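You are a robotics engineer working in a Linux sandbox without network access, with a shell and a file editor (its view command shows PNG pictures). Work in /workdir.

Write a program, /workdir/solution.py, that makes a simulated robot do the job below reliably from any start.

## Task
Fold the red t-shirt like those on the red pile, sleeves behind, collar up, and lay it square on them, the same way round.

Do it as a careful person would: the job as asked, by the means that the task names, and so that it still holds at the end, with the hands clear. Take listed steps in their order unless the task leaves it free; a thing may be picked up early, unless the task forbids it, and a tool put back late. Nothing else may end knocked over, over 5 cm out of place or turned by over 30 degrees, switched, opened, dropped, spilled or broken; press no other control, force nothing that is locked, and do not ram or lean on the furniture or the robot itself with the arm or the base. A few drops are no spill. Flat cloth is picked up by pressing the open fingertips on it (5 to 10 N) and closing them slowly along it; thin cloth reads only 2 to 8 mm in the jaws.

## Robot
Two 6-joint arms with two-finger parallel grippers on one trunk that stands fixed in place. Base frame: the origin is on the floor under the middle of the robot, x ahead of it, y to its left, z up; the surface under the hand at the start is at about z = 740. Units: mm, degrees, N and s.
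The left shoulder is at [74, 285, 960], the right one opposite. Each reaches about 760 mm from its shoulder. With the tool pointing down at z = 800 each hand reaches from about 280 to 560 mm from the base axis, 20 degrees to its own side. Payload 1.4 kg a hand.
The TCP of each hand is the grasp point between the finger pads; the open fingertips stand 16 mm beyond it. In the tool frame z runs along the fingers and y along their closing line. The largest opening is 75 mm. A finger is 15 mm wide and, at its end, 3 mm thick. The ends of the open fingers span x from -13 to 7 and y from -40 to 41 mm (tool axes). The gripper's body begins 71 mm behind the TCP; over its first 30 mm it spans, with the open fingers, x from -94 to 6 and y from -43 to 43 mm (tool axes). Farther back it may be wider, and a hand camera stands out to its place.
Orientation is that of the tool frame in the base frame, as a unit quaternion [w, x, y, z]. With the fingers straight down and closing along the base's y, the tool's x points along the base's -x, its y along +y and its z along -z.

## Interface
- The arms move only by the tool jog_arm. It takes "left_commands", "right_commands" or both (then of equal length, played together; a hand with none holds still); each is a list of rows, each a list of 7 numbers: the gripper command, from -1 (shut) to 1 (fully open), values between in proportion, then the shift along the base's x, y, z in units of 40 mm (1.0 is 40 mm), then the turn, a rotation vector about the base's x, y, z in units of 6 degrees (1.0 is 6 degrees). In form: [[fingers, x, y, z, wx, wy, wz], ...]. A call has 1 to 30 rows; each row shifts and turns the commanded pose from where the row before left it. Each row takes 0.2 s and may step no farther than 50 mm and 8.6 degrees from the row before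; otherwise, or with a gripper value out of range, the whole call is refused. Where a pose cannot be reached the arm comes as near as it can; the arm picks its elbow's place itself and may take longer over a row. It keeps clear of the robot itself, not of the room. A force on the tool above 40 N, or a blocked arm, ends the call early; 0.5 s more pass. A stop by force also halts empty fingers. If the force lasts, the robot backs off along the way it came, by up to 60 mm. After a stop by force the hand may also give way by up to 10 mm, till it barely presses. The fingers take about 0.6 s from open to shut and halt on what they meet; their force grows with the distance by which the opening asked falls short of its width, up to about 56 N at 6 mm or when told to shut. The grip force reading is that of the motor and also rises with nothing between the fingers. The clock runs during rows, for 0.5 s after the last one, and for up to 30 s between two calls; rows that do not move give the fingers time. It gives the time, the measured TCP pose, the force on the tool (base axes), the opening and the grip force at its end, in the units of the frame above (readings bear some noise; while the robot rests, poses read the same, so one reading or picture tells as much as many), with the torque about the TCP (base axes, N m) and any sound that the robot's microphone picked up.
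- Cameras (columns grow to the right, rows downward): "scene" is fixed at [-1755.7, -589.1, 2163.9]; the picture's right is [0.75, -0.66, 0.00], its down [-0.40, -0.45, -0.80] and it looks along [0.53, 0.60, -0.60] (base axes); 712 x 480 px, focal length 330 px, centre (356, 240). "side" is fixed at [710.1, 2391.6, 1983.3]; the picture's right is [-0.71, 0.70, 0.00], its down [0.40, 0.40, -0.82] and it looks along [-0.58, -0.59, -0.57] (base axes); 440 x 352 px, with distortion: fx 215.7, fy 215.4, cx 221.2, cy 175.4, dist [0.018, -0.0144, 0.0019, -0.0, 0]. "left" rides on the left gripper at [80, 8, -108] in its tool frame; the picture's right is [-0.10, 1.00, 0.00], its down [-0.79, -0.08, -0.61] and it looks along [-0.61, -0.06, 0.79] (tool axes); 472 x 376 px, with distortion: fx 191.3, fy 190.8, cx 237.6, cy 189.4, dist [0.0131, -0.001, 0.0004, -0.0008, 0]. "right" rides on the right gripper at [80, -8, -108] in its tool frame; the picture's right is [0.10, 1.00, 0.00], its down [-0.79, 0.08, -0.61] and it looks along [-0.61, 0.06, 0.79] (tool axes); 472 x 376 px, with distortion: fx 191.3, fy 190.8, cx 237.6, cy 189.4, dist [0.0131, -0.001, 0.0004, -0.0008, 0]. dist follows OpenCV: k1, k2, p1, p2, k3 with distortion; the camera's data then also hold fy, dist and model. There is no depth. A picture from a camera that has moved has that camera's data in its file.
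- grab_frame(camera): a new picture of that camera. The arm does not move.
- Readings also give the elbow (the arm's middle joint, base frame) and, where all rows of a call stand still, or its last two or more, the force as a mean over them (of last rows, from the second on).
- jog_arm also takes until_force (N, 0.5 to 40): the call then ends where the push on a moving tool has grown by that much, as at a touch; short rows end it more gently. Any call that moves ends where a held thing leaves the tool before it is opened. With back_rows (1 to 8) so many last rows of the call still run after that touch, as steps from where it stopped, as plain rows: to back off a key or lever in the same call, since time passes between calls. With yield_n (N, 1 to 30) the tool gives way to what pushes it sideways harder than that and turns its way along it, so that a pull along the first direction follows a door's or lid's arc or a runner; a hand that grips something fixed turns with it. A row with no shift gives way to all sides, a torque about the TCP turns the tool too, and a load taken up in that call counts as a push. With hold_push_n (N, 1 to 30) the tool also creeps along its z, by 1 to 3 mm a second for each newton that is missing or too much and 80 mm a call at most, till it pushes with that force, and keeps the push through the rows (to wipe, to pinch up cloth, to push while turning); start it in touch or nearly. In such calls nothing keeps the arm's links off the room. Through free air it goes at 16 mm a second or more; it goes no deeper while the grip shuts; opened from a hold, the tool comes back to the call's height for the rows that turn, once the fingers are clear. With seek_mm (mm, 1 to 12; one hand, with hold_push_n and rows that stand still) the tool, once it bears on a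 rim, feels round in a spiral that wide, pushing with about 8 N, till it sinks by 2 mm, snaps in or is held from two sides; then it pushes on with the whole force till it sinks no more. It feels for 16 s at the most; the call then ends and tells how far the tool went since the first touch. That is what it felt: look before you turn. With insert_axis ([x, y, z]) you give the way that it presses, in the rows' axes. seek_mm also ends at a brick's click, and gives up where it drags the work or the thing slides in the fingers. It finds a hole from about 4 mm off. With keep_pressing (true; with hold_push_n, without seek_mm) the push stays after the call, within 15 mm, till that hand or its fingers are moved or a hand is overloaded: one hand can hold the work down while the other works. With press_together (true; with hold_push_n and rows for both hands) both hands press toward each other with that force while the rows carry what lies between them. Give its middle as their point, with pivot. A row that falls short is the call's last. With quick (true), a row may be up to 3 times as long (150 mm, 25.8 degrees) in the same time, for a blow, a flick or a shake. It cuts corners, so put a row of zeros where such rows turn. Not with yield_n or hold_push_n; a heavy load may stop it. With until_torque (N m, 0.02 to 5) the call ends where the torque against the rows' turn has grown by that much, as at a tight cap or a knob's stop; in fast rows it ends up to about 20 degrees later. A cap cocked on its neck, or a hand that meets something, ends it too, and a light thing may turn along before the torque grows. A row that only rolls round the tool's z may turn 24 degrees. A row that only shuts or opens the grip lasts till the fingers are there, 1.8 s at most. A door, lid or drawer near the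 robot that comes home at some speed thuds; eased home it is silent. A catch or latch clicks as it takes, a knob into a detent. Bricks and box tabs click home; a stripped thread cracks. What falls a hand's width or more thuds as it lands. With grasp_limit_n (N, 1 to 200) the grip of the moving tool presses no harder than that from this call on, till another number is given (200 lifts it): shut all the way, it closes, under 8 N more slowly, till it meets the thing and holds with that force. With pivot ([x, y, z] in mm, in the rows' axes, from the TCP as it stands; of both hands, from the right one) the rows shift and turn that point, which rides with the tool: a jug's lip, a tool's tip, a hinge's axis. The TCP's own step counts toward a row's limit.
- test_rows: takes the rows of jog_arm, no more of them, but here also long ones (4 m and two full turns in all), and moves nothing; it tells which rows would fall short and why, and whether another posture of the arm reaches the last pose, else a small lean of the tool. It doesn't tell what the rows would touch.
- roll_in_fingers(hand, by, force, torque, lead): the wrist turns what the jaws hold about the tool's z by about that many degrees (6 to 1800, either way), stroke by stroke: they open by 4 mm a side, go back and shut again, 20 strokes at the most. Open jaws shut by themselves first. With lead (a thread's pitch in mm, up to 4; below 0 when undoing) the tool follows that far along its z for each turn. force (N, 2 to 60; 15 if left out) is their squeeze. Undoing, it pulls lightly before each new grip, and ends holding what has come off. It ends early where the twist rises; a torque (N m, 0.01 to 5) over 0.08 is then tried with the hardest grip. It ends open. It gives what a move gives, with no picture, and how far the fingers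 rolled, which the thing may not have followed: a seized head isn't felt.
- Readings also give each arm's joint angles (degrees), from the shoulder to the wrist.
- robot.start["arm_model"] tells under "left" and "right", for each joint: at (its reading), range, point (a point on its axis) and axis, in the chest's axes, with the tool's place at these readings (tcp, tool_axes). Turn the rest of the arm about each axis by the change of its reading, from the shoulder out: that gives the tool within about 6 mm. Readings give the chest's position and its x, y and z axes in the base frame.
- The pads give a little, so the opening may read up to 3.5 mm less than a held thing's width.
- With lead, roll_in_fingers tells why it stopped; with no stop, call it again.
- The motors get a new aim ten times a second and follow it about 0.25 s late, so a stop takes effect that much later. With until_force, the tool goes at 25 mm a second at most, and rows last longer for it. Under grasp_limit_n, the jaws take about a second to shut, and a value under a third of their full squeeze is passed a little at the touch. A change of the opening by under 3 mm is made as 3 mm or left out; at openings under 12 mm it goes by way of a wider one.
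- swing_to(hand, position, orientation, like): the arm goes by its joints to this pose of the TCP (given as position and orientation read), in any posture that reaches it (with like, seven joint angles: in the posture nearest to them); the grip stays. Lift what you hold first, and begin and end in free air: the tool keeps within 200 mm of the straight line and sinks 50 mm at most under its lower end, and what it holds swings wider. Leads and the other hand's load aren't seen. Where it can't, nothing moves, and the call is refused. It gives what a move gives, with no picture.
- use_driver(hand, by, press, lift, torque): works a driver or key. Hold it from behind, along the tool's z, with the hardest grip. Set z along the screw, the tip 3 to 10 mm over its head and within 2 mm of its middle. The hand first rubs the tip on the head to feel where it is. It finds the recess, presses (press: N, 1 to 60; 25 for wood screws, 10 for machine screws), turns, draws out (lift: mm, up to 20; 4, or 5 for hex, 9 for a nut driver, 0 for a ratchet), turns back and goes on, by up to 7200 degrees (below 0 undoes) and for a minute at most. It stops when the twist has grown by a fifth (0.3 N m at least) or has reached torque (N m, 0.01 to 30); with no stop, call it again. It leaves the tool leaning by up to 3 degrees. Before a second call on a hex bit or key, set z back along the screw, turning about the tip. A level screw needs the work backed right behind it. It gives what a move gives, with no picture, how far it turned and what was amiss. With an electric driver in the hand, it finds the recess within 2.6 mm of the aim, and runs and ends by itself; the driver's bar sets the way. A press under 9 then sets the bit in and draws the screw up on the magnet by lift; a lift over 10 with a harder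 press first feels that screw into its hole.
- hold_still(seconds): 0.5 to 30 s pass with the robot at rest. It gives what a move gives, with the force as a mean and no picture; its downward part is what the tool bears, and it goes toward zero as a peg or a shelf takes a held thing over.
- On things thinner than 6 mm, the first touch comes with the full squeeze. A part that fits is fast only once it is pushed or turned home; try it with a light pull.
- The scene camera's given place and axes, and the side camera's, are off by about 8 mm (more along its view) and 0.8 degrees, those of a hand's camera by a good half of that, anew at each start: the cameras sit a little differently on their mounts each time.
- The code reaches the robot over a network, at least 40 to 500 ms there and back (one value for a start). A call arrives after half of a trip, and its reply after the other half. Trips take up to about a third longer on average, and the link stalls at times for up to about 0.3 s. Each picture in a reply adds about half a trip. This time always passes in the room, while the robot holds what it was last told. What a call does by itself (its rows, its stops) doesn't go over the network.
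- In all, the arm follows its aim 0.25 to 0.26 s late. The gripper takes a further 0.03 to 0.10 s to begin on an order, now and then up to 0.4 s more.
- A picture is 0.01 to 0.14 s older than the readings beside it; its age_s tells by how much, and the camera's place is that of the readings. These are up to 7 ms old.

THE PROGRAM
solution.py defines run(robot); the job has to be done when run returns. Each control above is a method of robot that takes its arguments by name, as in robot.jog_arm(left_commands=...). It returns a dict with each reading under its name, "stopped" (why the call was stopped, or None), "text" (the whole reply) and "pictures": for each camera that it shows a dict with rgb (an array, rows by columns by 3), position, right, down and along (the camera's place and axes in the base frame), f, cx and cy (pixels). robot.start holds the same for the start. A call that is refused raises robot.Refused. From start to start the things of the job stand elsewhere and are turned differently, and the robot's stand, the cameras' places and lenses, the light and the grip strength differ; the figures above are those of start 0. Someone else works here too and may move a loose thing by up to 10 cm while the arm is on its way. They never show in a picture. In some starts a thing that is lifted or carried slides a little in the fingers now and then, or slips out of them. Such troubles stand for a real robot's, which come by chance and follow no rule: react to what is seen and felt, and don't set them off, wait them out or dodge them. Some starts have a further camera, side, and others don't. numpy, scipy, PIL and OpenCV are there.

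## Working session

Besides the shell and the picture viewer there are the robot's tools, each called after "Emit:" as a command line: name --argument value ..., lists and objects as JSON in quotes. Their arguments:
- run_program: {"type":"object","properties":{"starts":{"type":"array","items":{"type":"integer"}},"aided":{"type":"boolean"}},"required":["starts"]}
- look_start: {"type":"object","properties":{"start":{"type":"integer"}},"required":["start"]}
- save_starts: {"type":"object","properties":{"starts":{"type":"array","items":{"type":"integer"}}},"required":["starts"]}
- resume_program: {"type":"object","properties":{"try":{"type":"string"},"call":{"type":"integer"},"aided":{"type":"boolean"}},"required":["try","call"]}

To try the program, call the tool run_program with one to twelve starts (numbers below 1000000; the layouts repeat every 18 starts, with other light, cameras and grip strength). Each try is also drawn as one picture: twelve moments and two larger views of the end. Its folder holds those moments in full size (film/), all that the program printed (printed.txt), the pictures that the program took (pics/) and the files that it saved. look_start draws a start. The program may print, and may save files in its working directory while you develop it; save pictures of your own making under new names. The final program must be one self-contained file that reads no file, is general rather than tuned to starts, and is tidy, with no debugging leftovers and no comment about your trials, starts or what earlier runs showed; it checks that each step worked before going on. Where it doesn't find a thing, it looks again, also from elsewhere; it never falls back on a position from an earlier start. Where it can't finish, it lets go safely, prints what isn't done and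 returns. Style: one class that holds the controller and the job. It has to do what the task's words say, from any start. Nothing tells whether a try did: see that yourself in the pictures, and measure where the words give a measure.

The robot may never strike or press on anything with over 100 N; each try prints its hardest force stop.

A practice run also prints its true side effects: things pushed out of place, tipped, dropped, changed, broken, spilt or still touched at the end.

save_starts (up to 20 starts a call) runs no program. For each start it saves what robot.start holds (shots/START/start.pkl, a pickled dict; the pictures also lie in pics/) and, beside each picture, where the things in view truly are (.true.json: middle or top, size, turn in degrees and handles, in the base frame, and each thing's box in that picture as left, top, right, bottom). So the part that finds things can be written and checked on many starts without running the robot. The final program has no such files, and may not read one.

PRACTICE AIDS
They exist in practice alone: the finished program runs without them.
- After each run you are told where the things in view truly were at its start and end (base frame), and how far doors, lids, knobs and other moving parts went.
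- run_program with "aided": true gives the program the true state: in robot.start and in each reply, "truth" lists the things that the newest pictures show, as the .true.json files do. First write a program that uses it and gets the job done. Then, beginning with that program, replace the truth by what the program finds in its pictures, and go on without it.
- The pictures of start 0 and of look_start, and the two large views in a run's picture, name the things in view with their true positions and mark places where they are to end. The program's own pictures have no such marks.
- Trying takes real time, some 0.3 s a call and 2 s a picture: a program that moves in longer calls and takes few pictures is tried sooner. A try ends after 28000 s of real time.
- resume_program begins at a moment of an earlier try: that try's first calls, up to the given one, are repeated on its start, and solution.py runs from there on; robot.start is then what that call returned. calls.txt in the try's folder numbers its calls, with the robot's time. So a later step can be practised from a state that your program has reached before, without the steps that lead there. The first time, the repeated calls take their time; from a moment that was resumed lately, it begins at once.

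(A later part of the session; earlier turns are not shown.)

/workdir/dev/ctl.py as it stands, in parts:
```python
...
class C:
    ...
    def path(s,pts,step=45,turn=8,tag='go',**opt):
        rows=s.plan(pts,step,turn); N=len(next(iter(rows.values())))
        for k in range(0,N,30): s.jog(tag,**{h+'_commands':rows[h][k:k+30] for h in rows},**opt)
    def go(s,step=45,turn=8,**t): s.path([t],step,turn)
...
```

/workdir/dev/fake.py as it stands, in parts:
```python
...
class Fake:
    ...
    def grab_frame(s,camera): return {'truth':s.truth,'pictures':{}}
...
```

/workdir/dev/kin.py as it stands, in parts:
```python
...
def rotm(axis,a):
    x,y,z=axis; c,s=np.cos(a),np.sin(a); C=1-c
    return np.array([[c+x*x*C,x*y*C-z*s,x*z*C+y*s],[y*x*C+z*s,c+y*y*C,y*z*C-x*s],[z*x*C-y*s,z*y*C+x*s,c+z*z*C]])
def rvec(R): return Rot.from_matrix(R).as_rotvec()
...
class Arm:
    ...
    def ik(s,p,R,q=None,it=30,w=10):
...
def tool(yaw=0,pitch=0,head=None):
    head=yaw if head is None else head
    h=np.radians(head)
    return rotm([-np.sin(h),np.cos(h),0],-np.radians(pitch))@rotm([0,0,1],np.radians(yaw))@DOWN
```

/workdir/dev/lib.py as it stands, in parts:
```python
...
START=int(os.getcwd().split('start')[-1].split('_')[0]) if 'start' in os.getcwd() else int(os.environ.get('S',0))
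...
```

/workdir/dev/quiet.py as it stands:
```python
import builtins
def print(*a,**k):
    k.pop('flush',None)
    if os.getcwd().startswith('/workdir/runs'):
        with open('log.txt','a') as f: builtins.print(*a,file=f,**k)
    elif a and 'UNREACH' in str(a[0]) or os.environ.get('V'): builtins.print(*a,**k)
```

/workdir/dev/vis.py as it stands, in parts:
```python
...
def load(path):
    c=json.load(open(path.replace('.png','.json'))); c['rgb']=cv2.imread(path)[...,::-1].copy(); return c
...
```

```bash
cd /workdir; cat dev/looks.py; cat dev/fake.py; ls runs; ls runs/013_start8 runs/013_start8/pics; cat runs/013_start8/log.txt | cut -c1-220
```

```text
import sys
from vis import *
# top views of the high hand pictures of each try of a run
cams=sys.argv[2].split(',') if len(sys.argv)>2 else ['left']
ims=[];lab=[];n=0
for r in sys.argv[1].split(','):
  for d in sorted(glob.glob(f'/workdir/runs/{int(r):03d}_*')):
    k=0
    for f in sorted(glob.glob(d+'/pics/*.png'))[4:]:
        c=json.load(open(f[:-4]+'.json'))
        if f[:-4].split('_')[-1] in cams and 1150<c['position'][2]<1190 and abs(c['position'][0]-207)<15:
            kw=dict(res=1.9,X=(150,850),Y=(-350,550)); ims.append(grid(ortho(load(f),748,**kw),**kw)); lab.append(d[14:]+' '+os.path.basename(f)[:-4]); k+=1
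    n=max(n,k)
sheet(ims,4,'/workdir/v/a.png',lab)
# offline dry run: follows the rows exactly and reports clearances
import sys,pickle,json
src=open('/workdir/solution.py').read(); G={}; exec(src,G); globals().update({k:v for k,v in G.items() if k not in('__name__','print')})
def segd(p,q,r,s):
    t=np.linspace(0,1,9)[:,None]; a=p+(q-p)*t; b=r+(s-r)*t
    return np.linalg.norm(a[:,None]-b[None],axis=2).min()
def caps(arm,q):
    p,R,P,Ax=arm.fk(q,True)
    return [(P[0],P[1],45),(P[1],P[2],42),(P[2],P[3],42),(P[3],p+R@A([-44,0,-150]),45),(p+R@A([-44,0,-150]),p+R@A([-44,0,-85]),50),(p+R@A([-30,0,-70]),p,22),(p+R@A([0,0,-130]),p+R@A([80,0,-115]),28)]
def clear(arms,q):
    c={h:caps(arms[h],q[h]) for h in H}
    aa=min(segd(a,b,u,v)-r-t for a,b,r in c['left'] for u,v,t in c['right'])
    bd=1e9;tb=1e9
    for h in H:
        for a,b,r in c[h][2:]:
            P=a+(b-a)*np.linspace(0,1,5)[:,None]
            bd=min(bd,np.linalg.norm(P-np.clip(P,[-100,-420,830],[110,420,900]),axis=1).min()-r)
        for a,b,r in (c[h][4],c[h][6]): tb=min(tb,min(a[2],b[2])-r-740)
    return aa,bd,tb
class Fake:
    def __init__(s,n):
        s.start=pickle.load(open(f'/workdir/shots/{n}/start.pkl','rb')); s.L=dict(s.start); s.t=0
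        s.truth=json.load(open(f'/workdir/shots/{n}/pics/000_scene.true.json'))['things']
        s.arms={h:Arm(s.start['arm_model'][h]) for h in H}; s.q={h:s.arms[h].at for h in H}
    def jog_arm(s,**kw):
        L=s.L=dict(s.L); worst=A([1e9]*3); n=len(kw.get('left_commands',kw.get('right_commands'))); lim=3 if kw.get('quick') else 1
        for i in range(n):
            for h in H:
                if h+'_commands' not in kw: continue
                r=A(kw[h+'_commands'][i]); assert np.linalg.norm(r[1:4])*40<=50*lim and np.linalg.norm(r[4:])*6<=8.6*lim,r
                p=A(L[h+'_position'])+40*r[1:4]; R=rmat(np.radians(6*r[4:]))@quat2R(L[h+'_orientation'])
                L[h+'_position']=list(p); L[h+'_orientation']=list(Rot.from_matrix(R).as_quat()[[3,0,1,2]]); L[h+'_gripper_width']=round((r[0]+1)*37.5,1)
                s.q[h]=s.arms[h].ik(p,R,s.q[h])[0]
            worst=np.minimum(worst,clear(s.arms,s.q))
        s.t+=n*.2+.5; L['time']=round(s.t,1); L['text']=''; print(f'[{n}: {worst[0]:.0f} {worst[1]:.0f} {worst[2]:.0f}]',end=' ')
        return L
    def grab_frame(s,camera): return {'truth':s.truth,'pictures':{}}
    def hold_still(s,seconds): return s.L
if __name__=='__main__':
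    for n in sys.argv[1:]: print('\n== start',n); G['run'](Fake(int(n)))
002_start0
003_start3
004_start0
005_start0
005_start12
005_start3
005_start8
006_start12
006_start3
006_start8
007_start12
007_start3
007_start8
008_start0
008_start12
008_start3
008_start8
009_start0
009_start1
009_start10
009_start12
009_start3
009_start5
009_start8
009_start9
010_start0
010_start10
010_start3
010_start8
011_start3
012_start0
013_start10
013_start12
013_start3
013_start8
014_start3
016_start12
016_start3
016_start7
016_start9
runs/013_start8:
calls.txt
film
film.png
log.txt
pics
printed.txt
solution.py

runs/013_start8/pics:
000_left.json
000_left.png
000_right.json
000_right.png
000_scene.json
000_scene.png
000_side.json
000_side.png
001_scene.json
001_scene.png
002_scene.json
002_scene.png
011_left.json
011_left.png
014_left.json
014_left.png
028_left.json
028_left.png
029_right.json
029_right.png
031_left.json
031_left.png
032_right.json
032_right.png
042_scene.json
042_scene.png
048_left.json
048_left.png
049_right.json
049_right.png
052_left.json
052_left.png
053_right.json
053_right.png
057_scene.json
057_scene.png
062_left.json
062_left.png
063_right.json
063_right.png
065_left.json
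065_left.png
066_right.json
066_right.png
   truth [[[377 392 743] [556 69 742] [570 -59 741] [509 -137 741]] [304 -204 746] 0.32 799 [[575 -124 755] [386 400 747] [336 384 753] [317 -247 755]]]
   truth [[[377 392 743] [556 69 742] [570 -59 741] [509 -137 741]] [304 -204 746] 0.32 799 [[575 -124 755] [386 400 747] [336 384 753] [317 -247 755]]]
above rt 3 t 3.1  l [372 374 827] e[-2 -0  1] F[-5 -2 -1] w50.0 g0.1 r [540  68 829] e[ 2 -1  2] F[-10  -7  -0] w50.4 g0.1
pinch rt 91 t 12.3  l [376 372 756] e[ 2 -2 14] F[-1  1  8] w4.0 g48.1 r [547  77 762] e[10  8 18] F[-1 -1  3] w1.8 g57.5
go rt 77 t 18.1  l [ 383  281 1442] e[ 3 -1 -8] F[-1  0 -8] w4.0 g47.3 r [ 383 -121 1443] e[ 3  2 -7] F[1 1 4] w1.8 g56.8
go rt 63 t 24.4  l [ 700  279 1078] e[-0 -3 -2] F[-11  -0  -6] w4.0 g47.4 r [ 699 -119 1075] e[-1  4 -5] F[2 1 0] w1.8 g57.0
go rt 40 t 28.8  l [ 272   81 1040] e[2 1 0] F[ 0  1 -1] w74.9 g0.0 r [ 680 -197 1050] e[  0   3 -10] F[2 1 0] w1.8 g57.3
   truth [[[865 40 758] [695 -202 1031] [303 -161 745] [427 308 741]] [224 104 742] 0.7 1043 [[695 -202 1031] [869 37 746] [385 337 741] [193 31 742]]]
above rt 18 t 31.3  l [280 -87 827] e[4 1 1] F[ 3 -4  0] w40.0 g0.1
   truth [[[865 40 758] [695 -202 1031] [303 -161 745] [427 308 741]] [224 104 742] 0.7 1043 [[695 -202 1031] [869 37 746] [385 337 741] [193 31 742]]]
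pinch rt 42 t 36.2  l [279 -93 759] e[ 3 -5 16] F[ 1 -1  6] w2.9 g56.8
go rt 47 t 40.7  l [ 332  300 1281] e[ 3 -0 -9] F[-1  0 -4] w2.9 g57.0 r [ 331 -250 1284] e[ 1  0 -6] F[ 0 -2  3] w1.8 g57.4
spread rt 9 t 41.6  l [ 332  328 1283] e[ 2 -2 -7] F[ 0 -2  2] w2.9 g56.9 r [ 331 -251 1284] e[ 1 -1 -6] F[0 1 1] w1.8 g57.4
spread rt 8 t 42.4  l [ 332  340 1284] e[ 2 -4 -6] F[-1 -4  2] w2.9 g57.1 r [ 331 -250 1284] e[ 1 -0 -6] F[1 0 0] w1.8 g57.3
spread rt 8 t 43.3  l [ 333  352 1284] e[ 3 -6 -6] F[-1 -1  2] w2.9 g56.9 r [ 330 -247 1285] e[ 0  3 -5] F[ 0  2 -2] w1.8 g57.1
spread rt 8 t 44.1  l [ 334  364 1284] e[ 4 -8 -6] F[-1 -4 -2] w2.9 g57.5 r [ 329 -246 1284] e[-1  4 -6] F[ 0  0 -2] w1.8 g57.4
go rt 67 t 51.1  l [693 354 795] e[ 3 -6 23] F[-8 -1  1] w2.9 g56.7 r [ 689 -244  795] e[-1  7 23] F[3 0 0] w1.8 g56.7
go rt 10 t 51.9  l [695 354 779] e[ 5 -6  7] F[-0  0  2] w2.9 g56.7 r [ 690 -244  773] e[-1  6  1] F[0 0 0] w1.8 g56.7
release rt 23 t 54.4  l [673 356 861] e[ 2 -2 -4] F[-1 -0 -0] w23.8 g0.0 r [ 670 -250  859] e[-1  2 -6] F[-8  1 -0] w23.8 g0.0
go rt 7 t 57.5  l [ 302  223 1074] e[ 2  3 -1] F[-0  1 -1] w45.0 g0.0 r [ 301  -80 1075] e[ 1  0 -0] F[-3 -4 -5] w44.6 g0.1
   truth [[[278 -196 742] [692 -231 749] [565 295 749] [300 295 741]] [558 422 742] 0.82 782 [[252 -197 746] [716 -236 747] [708 405 754] [276 349 747]]]
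   frame [558. 422. 740.] 84.7252093838414 678.4718122368828
above rt 4 t 61.6  l [415 396 828] e[-0  1  1] F[-1 -1  1] w38.9 g0.0 r [ 362 -187  828] e[1 0 1] F[-1  1  1] w38.9 g0.2
   truth [[[278 -196 742] [692 -231 749] [565 295 749] [300 295 741]] [558 422 742] 0.82 782 [[252 -197 746] [716 -236 747] [708 405 754] [276 349 747]]]
pinch rt 126 t 76.4  l [426 397 757] e[11  2 15] F[0 1 6] w2.5 g56.6 r [ 368 -188  756] e[ 7 -0 14] F[-1  1 11] w2.9 g56.9
go rt 34 t 80.0  l [ 600  325 1220] e[ -0   0 -10] F[-6 -2 -7] w2.5 g56.5 r [ 600 -248 1219] e[ -0   2 -11] F[-4 -1 -4] w2.5 g57.2
spread rt 6 t 80.8  l [ 600  331 1223] e[ 0 -4 -7] F[-6 -2 -5] w2.5 g57.0 r [ 600 -248 1219] e[ -0   2 -11] F[-2 -0 -3] w2.5 g57.4
spread rt 6 t 81.7  l [ 600  342 1222] e[ 0 -4 -8] F[ 1 -0 -1] w2.5 g56.7 r [ 600 -248 1219] e[ -0   2 -11] F[-2  0 -2] w2.5 g57.0
spread rt 7 t 82.6  l [ 601  351 1222] e[ 1 -4 -8] F[-4 -1 -3] w2.5 g57.3 r [ 600 -248 1219] e[ -0   2 -11] F[-2  0 -1] w2.5 g56.7
spread rt 6 t 83.4  l [ 600  359 1223] e[-0 -6 -7] F[ 5 -1  3] w2.5 g56.9 r [ 600 -248 1219] e[ -0   2 -11] F[-2  0 -3] w2.5 g57.3
spread rt 7 t 84.5  l [ 600  367 1222] e[ 0 -8 -8] F[2 0 1] w2.5 g56.8 r [ 600 -247 1219] e[ -0   3 -11] F[-2  1 -2] w2.5 g57.2
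   truth [[[609 -254 1134] [638 -265 896] [671 249 759] [599 285 999]] [608 387 1085] 0.15 1222 [[639 -264 976] [637 398 1175] [588 408 1014] [590 -258 1129]]]
go rt 49 t 90.6  l [272 364 770] e[6 0 3] F[-0 -1  2] w2.5 g57.0 r [ 272 -246  769] e[7 3 2] F[ 1 -0  1] w2.5 g57.2
release rt 48 t 97.5  l [252 360 862] e[ 0  1 -1] F[ 1 -1 -1] w24.5 g0.1 r [ 252 -254  860] e[ 0 -1 -3] F[-0 -0 -2] w23.4 g0.0
go rt 7 t 100.7  l [ 300  221 1074] e[ 0  1 -1] F[-2  1 -3] w45.4 g0.0 r [ 301  -83 1073] e[ 1 -3 -2] F[-2 -2 -3] w43.6 g0.0
   truth [[[348 -262 751] [608 -263 752] [662 243 741] [437 271 745]] [407 389 742] 0.69 779 [[273 -266 761] [632 -267 742] [631 337 759] [265 362 746]]]
   frame [407. 389. 740.] 88.14500329599359 682.2792683351884
above rt 3 t 104.3  l [548 345 828] e[2 1 2] F[-9 -2 -0] w39.2 g0.1 r [ 526 -244  826] e[-1  0 -0] F[-6 -1  0] w40.3 g0.2
   truth [[[348 -262 751] [608 -263 752] [662 243 741] [437 271 745]] [407 389 742] 0.69 779 [[273 -266 761] [632 -267 742] [631 337 759] [265 362 746]]]
pinch rt 72 t 113.8  l [556 344 758] e[11 -0 16] F[-2  0  4] w1.8 g57.0 r [ 534 -244  757] e[ 7  0 14] F[-0  1  5] w2.2 g57.1
go rt 29 t 117.0  l [ 342  356 1009] e[ 1 -1 -1] F[ 1 -0 -0] w1.8 g56.9 r [ 323 -243 1007] e[ 2  1 -3] F[1 0 0] w2.2 g56.5
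   truth [[[350 -262 750] [351 -261 944] [380 276 805] [438 271 743]] [339 380 831] 0.24 1006 [[352 -264 917] [338 404 908] [269 360 749] [271 -264 761]]]
go rt 42 t 120.8  l [547 350 770] e[ 1 -0  2] F[-6 -2  1] w1.8 g57.5 r [ 527 -249  770] e[1 2 2] F[-9 -2  0] w2.2 g56.8
release rt 18 t 123.2  l [547 351 865] e[ 1  0 -3] F[-4  0 -1] w23.8 g0.1 r [ 526 -250  862] e[-1  0 -6] F[-4 -1 -1] w24.1 g0.1
go rt 3 t 126.8  l [ 302  220 1073] e[ 2  0 -2] F[ 1  0 -2] w45.7 g0.0 r [ 301  -82 1071] e[ 1 -1 -4] F[1 0 0] w45.4 g0.0
   truth [[[353 -261 746] [497 -267 742] [374 269 762] [438 271 741]] [396 384 753] 0.53 779 [[280 -260 751] [548 -265 742] [545 372 754] [270 359 750]]]
   frame [396. 384. 740.] 92.5624531579399 648.6485951576554
above rt 2 t 129.9  l [287  37 828] e[1 3 0] F[ 2 -1 -1] w40.0 g0.1 r [528  43 827] e[ 1 -2 -0] F[-7 -6 -2] w39.2 g0.1
   truth [[[353 -261 746] [497 -267 742] [374 269 762] [438 271 741]] [396 384 753] 0.53 779 [[280 -260 751] [548 -265 742] [545 372 754] [270 359 750]]]
pinch rt 3 t 131.4  l [290  33 790] e[ 4 -1 46] F[1 1 2] w40.0 g0.0 r [528  44 766] e[ 2 -1 22] F[ 8  7 -2] w39.2 g0.2
   NOTE ["left hand out of reach, approached as far as the arm can: row 2 (row 2: the arm would meet the robot's body; short by 22.0 mm and 0.0 degrees)"] [51.3, 25.5, 0.0, 119.3, 22.2, 105.7, 49.8] [38.1, 76.2, 0.0, 31.
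SHORT
```

View /workdir/start0/pics/000_scene.png

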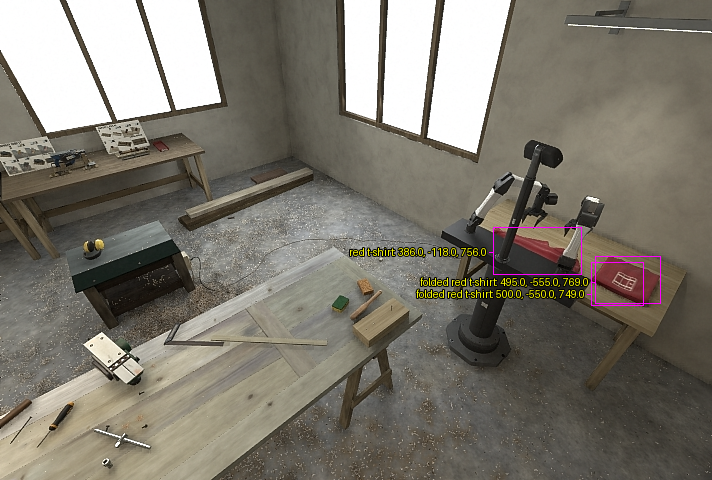

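```bash
cd /workdir/dev; python looks.py 13 left; python - <<E
import cv2; print(cv2.imread('/workdir/v/a.png').shape)
E
```

```text
(1107, 1896, 3)
```

View /workdir/v/a.png

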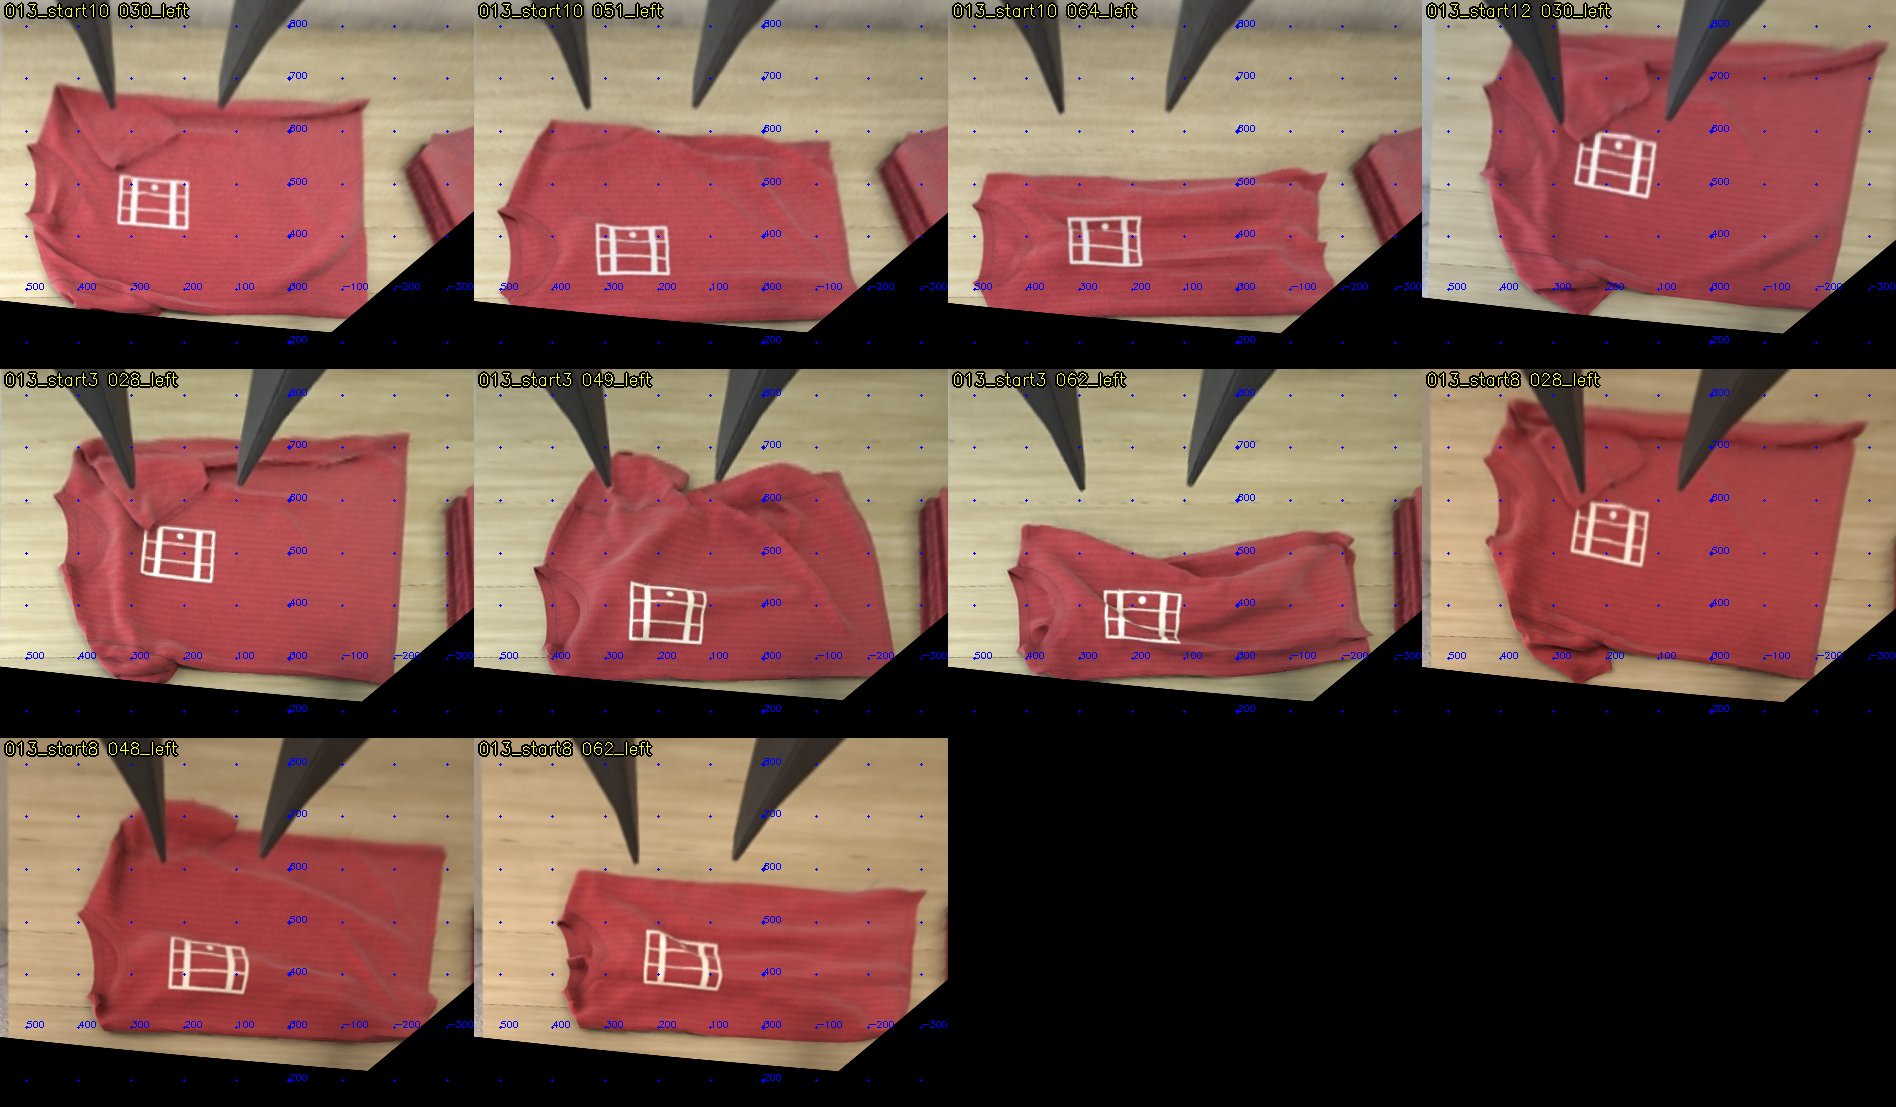

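```bash
cd /workdir/dev; tail -22 ../runs/013_start8/calls.txt | cut -c1-150; python - <<E
import json,numpy as np
for n in range(18):
    T=json.load(open(f'/workdir/shots/{n}/pics/000_scene.true.json'))['things']
    P=sorted([t for t in T if t['name'].startswith('folded')],key=lambda t:-t['centre'][2]); s=[t for t in T if t['name']=='red t-shirt'][0]
    p=P[0]; a=np.radians(p['yaw']+90); u=np.array([np.cos(a),np.sin(a)]); v=np.array([-u[1],u[0]]); c=np.array(p['centre'][:2])
    r=c-150*v; 
    print(n,c,round(p['yaw']+90),'bottom',np.array(P[1]['centre'][:2])-c,round(P[1]['yaw']-p['yaw']),'right edge',r.round(),'rad',np.hypot(*(r-[60,-300])).round(),'head',np.degrees(np.arctan2(r[1]+300,r[0]-60)).round(),'hem',s['own_corners'][0][:2],s['own_corners'][1][:2],s['neck'][:2])
print(P[0])
E
```

```text
32 84.5 s jog_arm
33 84.7 s grab_frame
34 90.6 s jog_arm
35 97.5 s jog_arm
36 100.7 s jog_arm
37 100.8 s grab_frame
38 101.0 s grab_frame
39 104.3 s jog_arm
40 104.5 s grab_frame
41 104.7 s grab_frame
42 113.8 s jog_arm
43 117.0 s jog_arm
44 117.2 s grab_frame
45 120.8 s jog_arm
46 123.2 s jog_arm
47 126.8 s jog_arm
48 127.0 s grab_frame
49 127.2 s grab_frame
50 129.9 s jog_arm
51 130.0 s grab_frame
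52 130.2 s grab_frame
53 131.4 s jog_arm
0 [ 495. -555.] 2 bottom [5. 5.] -2 right edge [ 500. -705.] rad 598.0 head -43.0 hem [383.0, 272.0] [523.0, -69.0] [242.0, -311.0]
1 [ 426. -353.] -8 bottom [5. 0.] -2 right edge [ 405. -502.] rad 400.0 head -30.0 hem [336.0, 467.0] [519.0, 147.0] [271.0, -129.0]Traceback (most recent call last):
  File "<stdin>", line 5, in <module>
IndexError: list index out of range
```

```bash
cd /workdir/dev; python - <<E
import json,numpy as np,glob
for n in range(18):
    T=[]
    for m in (n,n+18):
        for f in glob.glob(f'/workdir/shots/{m}/pics/*.true.json'): T+=json.load(open(f))['things']
    P=sorted([t for t in T if t['name'].startswith('folded')],key=lambda t:-t['centre'][2]); s=[t for t in T if t['name']=='red t-shirt'][0]
    if not P: print(n,'no pile',s['own_corners']); continue
    p=P[0]; a=np.radians(p['yaw']+90); u=np.array([np.cos(a),np.sin(a)]); v=np.array([-u[1],u[0]]); c=np.array(p['centre'][:2])
    r=c-150*v; 
    print(n,c,round(p['yaw']+90),'bottom',np.array(P[-1]['centre'][:2])-c,round(P[-1]['yaw']-p['yaw']),'right edge',r.round(),'rad',np.hypot(*(r-[60,-300])).round(),'head',np.degrees(np.arctan2(r[1]+300,r[0]-60)).round(),'hem',s['own_corners'][0][:2],s['own_corners'][1][:2],s['neck'][:2])
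print(P[0])
E
```

```text
0 [ 495. -555.] 2 bottom [5. 5.] -2 right edge [ 500. -705.] rad 598.0 head -43.0 hem [383.0, 272.0] [523.0, -69.0] [242.0, -311.0]
1 [ 426. -353.] -8 bottom [5. 0.] -2 right edge [ 405. -502.] rad 400.0 head -30.0 hem [336.0, 467.0] [519.0, 147.0] [271.0, -129.0]
2 [ 370. -538.] -1 bottom [5. 1.] -3 right edge [ 367. -688.] rad 495.0 head -52.0 hem [507.0, 354.0] [558.0, -12.0] [225.0, -177.0]
3 [ 464. -454.] 2 bottom [6. 5.] -3 right edge [ 469. -604.] rad 510.0 head -37.0 hem [357.0, 395.0] [524.0, 67.0] [263.0, -197.0]
4 [ 417. -497.] -9 bottom [4. 2.] -3 right edge [ 394. -645.] rad 480.0 head -46.0 hem [475.0, 313.0] [561.0, -46.0] [246.0, -242.0]
5 [ 413. -582.] 8 bottom [ 3. 12.] -2 right edge [ 434. -731.] rad 570.0 head -49.0 hem [370.0, 272.0] [540.0, -55.0] [281.0, -321.0]
6 [ 510. -426.] 5 bottom [4. 9.] -2 right edge [ 523. -575.] rad 539.0 head -31.0 hem [417.0, 480.0] [584.0, 152.0] [323.0, -112.0]
7 [ 477. -374.] 5 bottom [3. 9.] -2 right edge [ 490. -523.] rad 485.0 head -27.0 hem [461.0, 505.0] [600.0, 163.0] [317.0, -78.0]
8 [ 406. -487.] 7 bottom [ 3. 11.] -2 right edge [ 424. -636.] rad 495.0 head -43.0 hem [377.0, 392.0] [556.0, 69.0] [304.0, -204.0]
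9 [ 561. -520.] -1 bottom [6. 1.] -3 right edge [ 558. -670.] rad 621.0 head -37.0 hem [562.0, 346.0] [637.0, -15.0] [316.0, -201.0]
10 [ 486. -451.] 19 bottom [0. 3.] -3 right edge [ 535. -593.] rad 558.0 head -32.0 hem [442.0, 407.0] [561.0, 58.0] [265.0, -166.0]
11 [ 502. -538.] 2 bottom [5. 5.] -3 right edge [ 507. -688.] rad 592.0 head -41.0 hem [547.0, 315.0] [604.0, -49.0] [274.0, -219.0]
12 [ 423. -475.] 5 bottom [3. 9.] -2 right edge [ 436. -624.] rad 497.0 head -41.0 hem [419.0, 350.0] [539.0, 2.0] [244.0, -224.0]
13 [ 451. -434.] 4 bottom [3. 7.] -3 right edge [ 461. -584.] rad 492.0 head -35.0 hem [479.0, 431.0] [567.0, 73.0] [253.0, -125.0]
14 [ 426. -471.] 4 bottom [4. 7.] -3 right edge [ 436. -621.] rad 495.0 head -40.0 hem [533.0, 351.0] [575.0, -16.0] [237.0, -171.0]
15 [ 477. -548.] 4 bottom [4. 7.] -3 right edge [ 487. -698.] rad 584.0 head -43.0 hem [406.0, 342.0] [527.0, -7.0] [232.0, -233.0]
16 [ 399. -439.] -5 bottom [ 5. -3.] -2 right edge [ 386. -588.] rad 435.0 head -42.0 hem [330.0, 381.0] [527.0, 69.0] [291.0, -218.0]
17 [ 491. -362.] 4 bottom [4. 7.] -3 right edge [ 501. -512.] rad 490.0 head -26.0 hem [453.0, 490.0] [608.0, 156.0] [337.0, -98.0]
{'name': 'folded red t-shirt', 'centre': [491.0, -362.0, 769.0], 'size': [286.0, 372.0, 20.0], 'yaw': -86.0, 'tilt': 0, 'foot_top_z': [760.0, 779.0], 'box': [39, 143, 79, 160]}
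```

```bash
cd /workdir/dev; cat > push.py <<'E'
def piles(c):
    r=c.r.grab_frame(camera='scene'); P=sorted([t for t in r['truth'] if t['name'].startswith('folded')],key=lambda t:-t['centre'][2])
    if len(P)<2:
        r=c.r.grab_frame(camera='right'); P=sorted([t for t in r['truth'] if t['name'].startswith('folded')],key=lambda t:-t['centre'][2])
    print('   pile',[(t['centre'],t['yaw']+90,t['tilt']) for t in P]); return A([*P[0]['centre'][:2],0]),P[0]['yaw']+90
def axes(a): a=np.radians(a); return A([np.cos(a),np.sin(a),0]),A([-np.sin(a),np.cos(a),0])
def edgepose(c,p,a,side):
    # side +1: push toward +v from the right edge
    u,v=axes(a); best=None
    for fw in range(0,40,4):
        for ln in range(0,41,8):
            cost=fw*3+ln
            if best and cost>=best[0]: break
            R=rotm(v,-np.radians(fw))@rotm(u,-np.radians(ln))@tool(a-90*side)
            w=min(75,max(20,11/max(np.sin(np.radians(fw)),1e-3)))
            tips=A([R@[x,y*w/2,16] for x in (-13,7) for y in (-1,1)])
            t=p-R@[7,0,16]; t[2]=744-tips[:,2].min()
            q,p1,R1=c.arm['right'].ik(t,R,c.q['right'],it=60)
            if np.linalg.norm(p1-t)<1 and np.linalg.norm(rvec(R1@R.T))<.03: best=(cost,t,R,w,fw,ln)
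    return best[1:]
def shove(c,cen,a,side,dist,off=0):
    u,v=axes(a); e=cen-side*143*v+off*u
    t0,R0,w,fw,ln=edgepose(c,e-side*35*v,a,side); print('   lean',w,fw,ln)
    pts=[dict(right=(t0+110*Z,R0,w/37.5-1)),dict(right=(t0,R0),step=25)]
    n=int(np.ceil(dist/60))
    for k in range(n+1):
        t,R,*_=edgepose(c,e+side*dist*k/n*v,a,side); pts.append(dict(right=(t,R),step=15))
    pts+=[{'n':2},dict(right=(t-side*25*v,R),step=15),dict(right=(t-side*25*v+110*Z,R))]
    c.path(pts,tag='shove')
E
cat > e.py <<'E'
def job(c):
    c0,a0=piles(c); u,v=axes(a0)
    c.go(right=([350,-400,950],tool(-60,0)))
    if START==3:
        t=c0+795*Z; R=tool(a0-90)
        c.path([dict(right=(t+60*Z,R,1)),dict(right=(t-18*Z,R),step=15),{'n':2}]); c.path([dict(right=(t-18*Z+60*v,R),step=12),{'n':2}]); c.go(right=(t+60*v+100*Z,R)); piles(c); return
    shove(c,c0,a0,1,110); c1,a1=piles(c)
    shove(c,c1,a1,-1,100); c1,a1=piles(c)
E
cd ..; cat > mk <<'E'
cd /workdir; cat dev/kin.py dev/model.py dev/quiet.py dev/ctl.py dev/lib.py dev/push.py dev/e.py > solution.py; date
E
sh mk; cd dev; for s in 3 9 5 0; do V=1 S=$s python fake.py $s | cut -c1-170; done
```

```text
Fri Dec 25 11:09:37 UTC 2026

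== start 3
   pile [([464.0, -454.0, 769.0], 2.0, 0), ([470.0, -449.0, 749.0], -1.0, 0)]
[8: 211 182 245] go rt 0 t 2.1  r [ 350 -400  950] e[0 0 0] F[1 1 0] w75.0 g0.0
   NOTE [''] [29.3, 12.9, 0.0, 93.9, 73.4, 89.7, 29.2] [29.9, 13.5, 0.0, 93.1, 73.4, 90.2, 29.7]
[12: 400 182 72] go rt 0 t 5.0  r [ 464 -454  777] e[0 0 0] F[1 1 0] w75.0 g0.0
   NOTE [''] [29.3, 12.9, 0.0, 93.9, 73.4, 89.7, 29.2] [29.9, 13.5, 0.0, 93.1, 73.4, 90.2, 29.7]
[8: 407 182 72] go rt 0 t 7.1  r [ 462 -394  777] e[0 0 0] F[1 1 0] w75.0 g0.0
   NOTE [''] [29.3, 12.9, 0.0, 93.9, 73.4, 89.7, 29.2] [29.9, 13.5, 0.0, 93.1, 73.4, 90.2, 29.7]
[3: 389 182 111] go rt 0 t 8.2  r [ 462 -394  895] e[0 0 0] F[1 1 0] w75.0 g0.0
   NOTE [''] [29.3, 12.9, 0.0, 93.9, 73.4, 89.7, 29.2] [29.9, 13.5, 0.0, 93.1, 73.4, 90.2, 29.7]
   pile [([464.0, -454.0, 769.0], 2.0, 0), ([470.0, -449.0, 749.0], -1.0, 0)]

== start 9
   pile [([561.0, -520.0, 769.0], -1.0, 0), ([567.0, -519.0, 749.0], -4.0, 0)]
[8: 219 146 245] go rt 0 t 2.1  r [ 350 -400  950] e[0 0 0] F[ 0 -0 -0] w75.0 g0.0
   NOTE [''] [43.1, 15.0, 0.0, 91.0, 73.8, 89.6, 43.0] [14.7, 11.5, 0.0, 95.6, 72.8, 89.7, 14.7]
   lean 75 8 40
[30: 328 146 29] shove rt 0 t 8.6  r [ 560 -578  798] e[  0  -0 -73] F[ 0 -0 -0] w75.0 g0.0
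   NOTE [''] [43.1, 15.0, 0.0, 91.0, 73.8, 89.6, 43.0] [14.7, 11.5, 0.0, 95.6, 72.8, 89.7, 14.7]
[2: 336 146 132] shove rt 0 t 9.5  r [ 560 -578  871] e[0 0 0] F[ 0 -0 -0] w75.0 g0.0
   NOTE [''] [43.1, 15.0, 0.0, 91.0, 73.8, 89.6, 43.0] [14.7, 11.5, 0.0, 95.6, 72.8, 89.7, 14.7]
   pile [([561.0, -520.0, 769.0], -1.0, 0), ([567.0, -519.0, 749.0], -4.0, 0)]
   lean 75 0 0
[30: 270 146 55] shove rt 0 t 16.0  r [ 564 -358  760] e[   2   87 -110] F[ 0 -0 -0] w75.0 g0.0
   NOTE [''] [43.1, 15.0, 0.0, 91.0, 73.8, 89.6, 43.0] [14.7, 11.5, 0.0, 95.6, 72.8, 89.7, 14.7]
[16: 287 146 55] shove rt 0 t 19.7  r [ 562 -445  870] e[0 0 0] F[ 0 -0 -0] w75.0 g0.0
   NOTE [''] [43.1, 15.0, 0.0, 91.0, 73.8, 89.6, 43.0] [14.7, 11.5, 0.0, 95.6, 72.8, 89.7, 14.7]
   pile [([561.0, -520.0, 769.0], -1.0, 0), ([567.0, -519.0, 749.0], -4.0, 0)]

== start 5
   pile [([413.0, -582.0, 769.0], 8.0, 0), ([416.0, -570.0, 749.0], 6.0, 0)]
[8: 185 152 245] go rt 0 t 2.1  r [ 350 -400  950] e[0 0 0] F[ 0  0 -0] w74.9 g0.0
   NOTE [''] [47.2, 23.3, 0.0, 80.0, 76.8, 90.2, 47.0] [13.1, 9.3, 0.0, 98.1, 72.6, 89.8, 13.2]
   lean 75 0 32
[30: 290 152 49] shove rt 0 t 8.6  r [ 422 -646  797] e[  0  -0 -73] F[ 0  0 -0] w75.0 g0.0
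   NOTE [''] [47.2, 23.3, 0.0, 80.0, 76.8, 90.2, 47.0] [13.1, 9.3, 0.0, 98.1, 72.6, 89.8, 13.2]
[2: 305 152 131] shove rt 0 t 9.5  r [ 422 -646  870] e[0 0 0] F[ 0  0 -0] w75.0 g0.0
   NOTE [''] [47.2, 23.3, 0.0, 80.0, 76.8, 90.2, 47.0] [13.1, 9.3, 0.0, 98.1, 72.6, 89.8, 13.2]
   pile [([413.0, -582.0, 769.0], 8.0, 0), ([416.0, -570.0, 749.0], 6.0, 0)]
   lean 75 0 0
[30: 303 152 165] shove rt 0 t 16.0  r [ 408 -546  870] e[ 10 -46  -8] F[ 0  0 -0] w75.0 g0.0
   NOTE [''] [47.2, 23.3, 0.0, 80.0, 76.8, 90.2, 47.0] [13.1, 9.3, 0.0, 98.1, 72.6, 89.8, 13.2]
[30: 303 152 127] shove rt 0 t 22.5  r [ 394 -446  870] e[-4 54 -8] F[ 0  0 -0] w75.0 g0.0
   NOTE [''] [47.2, 23.3, 0.0, 80.0, 76.8, 90.2, 47.0] [13.1, 9.3, 0.0, 98.1, 72.6, 89.8, 13.2]
[30: 305 109 -30] shove rt 0 t 29.0  r [ 401 -525  768] e[   3  -25 -110] F[ 0  0 -0] w75.0 g0.0
   NOTE [''] [47.2, 23.3, 0.0, 80.0, 76.8, 90.2, 47.0] [13.1, 9.3, 0.0, 98.1, 72.6, 89.8, 13.2]
[7: 308 150 -30] shove rt 0 t 30.9  r [ 397 -500  878] e[0 0 0] F[ 0  0 -0] w75.0 g0.0
   NOTE [''] [47.2, 23.3, 0.0, 80.0, 76.8, 90.2, 47.0] [13.1, 9.3, 0.0, 98.1, 72.6, 89.8, 13.2]
   pile [([413.0, -582.0, 769.0], 8.0, 0), ([416.0, -570.0, 749.0], 6.0, 0)]

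== start 0
   pile [([495.0, -555.0, 769.0], 2.0, 0), ([500.0, -550.0, 749.0], 0.0, 0)]
[8: 186 153 245] go rt 0 t 2.1  r [ 350 -400  950] e[0 0 0] F[-0  0 -1] w75.0 g0.1
   NOTE [''] [46.7, 22.2, 0.0, 81.3, 76.2, 90.3, 46.6] [13.8, 10.3, 0.0, 97.0, 72.8, 89.6, 13.9]
   lean 75 0 40
[30: 294 153 29] shove rt 0 t 8.6  r [ 497 -618  797] e[  0  -0 -73] F[-0  0 -1] w75.0 g0.1
   NOTE [''] [46.7, 22.2, 0.0, 81.3, 76.2, 90.3, 46.6] [13.8, 10.3, 0.0, 97.0, 72.8, 89.6, 13.9]
[2: 307 153 136] shove rt 0 t 9.5  r [ 497 -618  871] e[0 0 0] F[-0  0 -1] w75.0 g0.1
   NOTE [''] [46.7, 22.2, 0.0, 81.3, 76.2, 90.3, 46.6] [13.8, 10.3, 0.0, 97.0, 72.8, 89.6, 13.9]
   pile [([495.0, -555.0, 769.0], 2.0, 0), ([500.0, -550.0, 749.0], 0.0, 0)]
   lean 75 0 0
[30: 304 153 167] shove rt 0 t 16.0  r [ 494 -526  871] e[  2 -46   1] F[-0  0 -1] w75.0 g0.1
   NOTE [''] [46.7, 22.2, 0.0, 81.3, 76.2, 90.3, 46.6] [13.8, 10.3, 0.0, 97.0, 72.8, 89.6, 13.9]
[30: 304 153 135] shove rt 0 t 22.5  r [ 491 -435  870] e[-1 46  0] F[-0  0 -1] w75.0 g0.1
   NOTE [''] [46.7, 22.2, 0.0, 81.3, 76.2, 90.3, 46.6] [13.8, 10.3, 0.0, 97.0, 72.8, 89.6, 13.9]Traceback (most recent call last):
  File "/workdir/dev/fake.py", line 40, in <module>
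    for n in sys.argv[1:]: print('\n== start',n); G['run'](Fake(int(n)))
                                                  ~~~~~~~~^^^^^^^^^^^^^^
  File "<string>", line 163, in run
  File "<string>", line 231, in job
  File "<string>", line 223, in shove
  File "<string>", line 107, in path
  File "<string>", line 68, in jog
  File "/workdir/dev/fake.py", line 30, in jog_arm
    r=A(kw[h+'_commands'][i]); assert np.linalg.norm(r[1:4])*40<=50*lim and np.linalg.norm(r[4:])*6<=8.6*lim,r
                                      ^^^^^^^^^^^^^^^^^^^^^^^^^^^^^^^^^^^^^^^^^^^^^^^^^^^^^^^^^^^^^^^^^^^^^^
AssertionError: [ 1.  -0.   0.1 -0.   1.2  0.2 -0.9]
```

```bash
cd /workdir/dev; sed -i 's/for ln in range(0,41,8)/for ln in range(0,25,8)/; s/    pts=\[dict(right=(t0+110\*Z,R0,w\/37.5-1))/    pts=[dict(right=((c.cmd["right"][0]+t0)*[.4,.5,0]+920*Z,tool(-10))),dict(right=(t0+110*Z,R0,w\/37.5-1))/' push.py; cd ..; sh mk; cd dev; for s in 9 5 0 10; do V=1 S=$s python fake.py $s | grep -v NOTE| cut -c1-120; done
```

```text
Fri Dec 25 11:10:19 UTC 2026

== start 9
   pile [([561.0, -520.0, 769.0], -1.0, 0), ([567.0, -519.0, 749.0], -4.0, 0)]
[8: 219 146 245] go rt 0 t 2.1  r [ 350 -400  950] e[0 0 0] F[ 0 -0 -0] w75.0 g0.0
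   lean 32.16184840179396 20 24
[30: 328 146 64] shove rt 0 t 8.6  r [ 556 -622  766] e[  -4  -44 -105] F[ 0 -0 -0] w32.2 g0.0
[12: 335 146 62] shove rt 0 t 11.5  r [ 560 -578  871] e[0 0 0] F[ 0 -0 -0] w32.2 g0.0
   pile [([561.0, -520.0, 769.0], -1.0, 0), ([567.0, -519.0, 749.0], -4.0, 0)]
   lean 75 0 0
[30: 270 146 55] shove rt 0 t 18.0  r [ 564 -347  760] e[   2   98 -110] F[ 0 -0 -0] w75.0 g0.0
[17: 281 146 55] shove rt 0 t 21.9  r [ 562 -445  870] e[0 0 0] F[ 0 -0 -0] w75.0 g0.0
   pile [([561.0, -520.0, 769.0], -1.0, 0), ([567.0, -519.0, 749.0], -4.0, 0)]

== start 5
   pile [([413.0, -582.0, 769.0], 8.0, 0), ([416.0, -570.0, 749.0], 6.0, 0)]
[8: 185 152 245] go rt 0 t 2.1  r [ 350 -400  950] e[0 0 0] F[ 0  0 -0] w74.9 g0.0
   lean 75 4 24
[30: 289 152 60] shove rt 0 t 8.6  r [ 424 -661  761] e[   2  -14 -109] F[ 0  0 -0] w75.0 g0.0
[10: 305 152 55] shove rt 0 t 11.1  r [ 422 -646  870] e[0 0 0] F[ 0  0 -0] w75.0 g0.0
   pile [([413.0, -582.0, 769.0], 8.0, 0), ([416.0, -570.0, 749.0], 6.0, 0)]
   lean 75 0 0

== start 0
   pile [([495.0, -555.0, 769.0], 2.0, 0), ([500.0, -550.0, 749.0], 0.0, 0)]
[8: 186 153 245] go rt 0 t 2.1  r [ 350 -400  950] e[0 0 0] F[-0  0 -1] w75.0 g0.1
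   lean 39.9075080639763 16 24
[30: 293 153 66] shove rt 0 t 8.6  r [ 498 -643  761] e[   1  -25 -109] F[-0  0 -1] w39.9 g0.1
[11: 306 153 61] shove rt 0 t 11.3  r [ 497 -618  871] e[0 0 0] F[-0  0 -1] w39.9 g0.1
   pile [([495.0, -555.0, 769.0], 2.0, 0), ([500.0, -550.0, 749.0], 0.0, 0)]
   lean 75 0 0
[30: 252 153 55] shove rt 0 t 17.8  r [ 489 -382  760] e[  -3   98 -110] F[-0  0 -1] w75.0 g0.1
[17: 265 153 55] shove rt 0 t 21.7  r [ 492 -480  870] e[0 0 0] F[-0  0 -1] w75.0 g0.1
   pile [([495.0, -555.0, 769.0], 2.0, 0), ([500.0, -550.0, 749.0], 0.0, 0)]

== start 10
   pile [([486.0, -451.0, 769.0], 19.0, 0), ([486.0, -448.0, 749.0], 16.0, 0)]
[8: 272 175 245] go rt 0 t 2.1  r [ 350 -400  950] e[0 0 0] F[-0 -1  0] w75.0 g0.0
   lean 75 0 24
[30: 413 175 58] shove rt 0 t 8.6  r [ 508 -514  760] e[   0   -1 -110] F[-0 -1  0] w75.0 g0.0
[9: 420 175 55] shove rt 0 t 10.9  r [ 507 -512  870] e[0 0 0] F[-0 -1  0] w75.0 g0.0
   pile [([486.0, -451.0, 769.0], 19.0, 0), ([486.0, -448.0, 749.0], 16.0, 0)]
   lean 75 0 0
[30: 289 175 55] shove rt 0 t 17.4  r [ 433 -298  760] e[ -28   80 -112] F[-0 -1  0] w75.0 g0.0
[16: 329 175 50] shove rt 0 t 21.1  r [ 461 -378  872] e[0 0 0] F[-0 -1  0] w75.0 g0.0
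   pile [([486.0, -451.0, 769.0], 19.0, 0), ([486.0, -448.0, 749.0], 16.0, 0)]Traceback (most recent call last):
  File "/workdir/dev/fake.py", line 40, in <module>
    for n in sys.argv[1:]: print('\n== start',n); G['run'](Fake(int(n)))
                                                  ~~~~~~~~^^^^^^^^^^^^^^
  File "<string>", line 163, in run
  File "<string>", line 231, in job
  File "<string>", line 221, in shove
  File "<string>", line 214, in edgepose
TypeError: 'NoneType' object is not subscriptable
```

```bash
cd /workdir/dev; sed -i 's/np.linalg.norm(rvec(R1@R.T))<.03:/np.linalg.norm(rvec(R1@R.T))<(.03 if side>0 else .3):/' push.py; cd ..; sh mk; cd dev; for s in 5; do V=1 S=$s python fake.py $s | grep -v NOTE| cut -c1-120; done
```

```text
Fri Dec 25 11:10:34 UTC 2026

== start 5
   pile [([413.0, -582.0, 769.0], 8.0, 0), ([416.0, -570.0, 749.0], 6.0, 0)]
[8: 185 152 245] go rt 0 t 2.1  r [ 350 -400  950] e[0 0 0] F[ 0  0 -0] w74.9 g0.0
   lean 75 4 24
[30: 289 152 60] shove rt 0 t 8.6  r [ 424 -661  761] e[   2  -14 -109] F[ 0  0 -0] w75.0 g0.0
[10: 305 152 55] shove rt 0 t 11.1  r [ 422 -646  870] e[0 0 0] F[ 0  0 -0] w75.0 g0.0
   pile [([413.0, -582.0, 769.0], 8.0, 0), ([416.0, -570.0, 749.0], 6.0, 0)]
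   lean 75 0 0
[30: 271 152 55] shove rt 0 t 17.6  r [ 389 -410  760] e[ -14   97 -110] F[ 0  0 -0] w75.0 g0.0
[17: 278 152 52] shove rt 0 t 21.5  r [ 403 -508  870] e[0 0 0] F[ 0  0 -0] w75.0 g0.0
   pile [([413.0, -582.0, 769.0], 8.0, 0), ([416.0, -570.0, 749.0], 6.0, 0)]
```

Emit:
run_program --starts '[3,9,5,10]' --aided true

```text
start 3: the program ran to its end; ended at 9 s after 6 calls; force stops 0; side effects: none; picture: runs/017_start3/film.png
truly, at the start (base frame, mm): red t-shirt middle [391.0, 7.0, 756.0], its own corners (two of the hem, then the upper outer ends) [[357.0, 395.0, 743.0], [524.0, 67.0, 742.0], [534.0, -62.0, 741.0], [470.0, -138.0, 741.0]], the middle of its top edge [263.0, -197.0, 746.0], 32% lying open; folded red t-shirt middle [464.0, -454.0, 769.0], turned -88.0 degrees; folded red t-shirt middle [470.0, -449.0, 749.0], turned -91.0 degrees
truly, at the end (base frame, mm): red t-shirt middle [391.0, 7.0, 756.0], its own corners (two of the hem, then the upper outer ends) [[357.0, 395.0, 743.0], [524.0, 67.0, 742.0], [534.0, -62.0, 741.0], [470.0, -138.0, 741.0]], the middle of its top edge [263.0, -197.0, 746.0], 32% lying open; folded red t-shirt middle [465.0, -431.0, 769.0], turned -91.0 degrees; folded red t-shirt middle [470.0, -438.0, 749.0], turned -93.0 degrees

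start 9: the program ran to its end; ended at 24 s after 8 calls; force stops 0; side effects: none; picture: runs/017_start9/film.png
truly, at the start (base frame, mm): red t-shirt middle [493.0, -38.0, 756.0], its own corners (two of the hem, then the upper outer ends) [[562.0, 346.0, 743.0], [637.0, -15.0, 742.0], [613.0, -142.0, 741.0], [531.0, -199.0, 741.0]], the middle of its top edge [316.0, -201.0, 746.0], 32% lying open; folded red t-shirt middle [561.0, -520.0, 769.0], turned -91.0 degrees; folded red t-shirt middle [567.0, -519.0, 749.0], turned -94.0 degrees
truly, at the end (base frame, mm): red t-shirt middle [493.0, -38.0, 756.0], its own corners (two of the hem, then the upper outer ends) [[562.0, 346.0, 743.0], [637.0, -15.0, 742.0], [613.0, -142.0, 741.0], [531.0, -199.0, 741.0]], the middle of its top edge [316.0, -201.0, 746.0], 32% lying open; folded red t-shirt middle [567.0, -504.0, 769.0], turned -96.0 degrees; folded red t-shirt middle [570.0, -510.0, 749.0], turned -96.0 degrees

start 5: the program ran to its end; ended at 25 s after 8 calls; force stops 0; side effects: none; picture: runs/017_start5/film.png
truly, at the start (base frame, mm): red t-shirt middle [408.0, -116.0, 756.0], its own corners (two of the hem, then the upper outer ends) [[370.0, 272.0, 743.0], [540.0, -55.0, 742.0], [551.0, -184.0, 741.0], [488.0, -261.0, 741.0]], the middle of its top edge [281.0, -321.0, 746.0], 33% lying open; folded red t-shirt middle [413.0, -582.0, 769.0], turned -82.0 degrees; folded red t-shirt middle [416.0, -570.0, 749.0], turned -84.0 degrees
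truly, at the end (base frame, mm): red t-shirt middle [408.0, -119.0, 755.0], its own corners (two of the hem, then the upper outer ends) [[373.0, 271.0, 744.0], [540.0, -57.0, 742.0], [551.0, -184.0, 741.0], [489.0, -262.0, 741.0]], the middle of its top edge [283.0, -322.0, 745.0], 33% lying open; folded red t-shirt middle [418.0, -585.0, 769.0], turned -79.0 degrees; folded red t-shirt middle [420.0, -577.0, 749.0], turned -81.0 degrees

start 10: the program ran to its end; ended at 24 s after 8 calls; force stops 0; side effects: none; picture: runs/017_start10/film.png
truly, at the start (base frame, mm): red t-shirt middle [421.0, 18.0, 756.0], its own corners (two of the hem, then the upper outer ends) [[442.0, 407.0, 743.0], [561.0, 58.0, 742.0], [553.0, -71.0, 741.0], [479.0, -137.0, 741.0]], the middle of its top edge [265.0, -166.0, 746.0], 32% lying open; folded red t-shirt middle [486.0, -451.0, 769.0], turned -71.0 degrees; folded red t-shirt middle [486.0, -448.0, 749.0], turned -74.0 degrees
truly, at the end (base frame, mm): red t-shirt middle [421.0, 18.0, 755.0], its own corners (two of the hem, then the upper outer ends) [[442.0, 407.0, 743.0], [561.0, 58.0, 742.0], [553.0, -71.0, 741.0], [479.0, -137.0, 741.0]], the middle of its top edge [265.0, -166.0, 746.0], 32% lying open; folded red t-shirt middle [489.0, -449.0, 769.0], turned -75.0 degrees; folded red t-shirt middle [489.0, -450.0, 749.0], turned -75.0 degrees
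```

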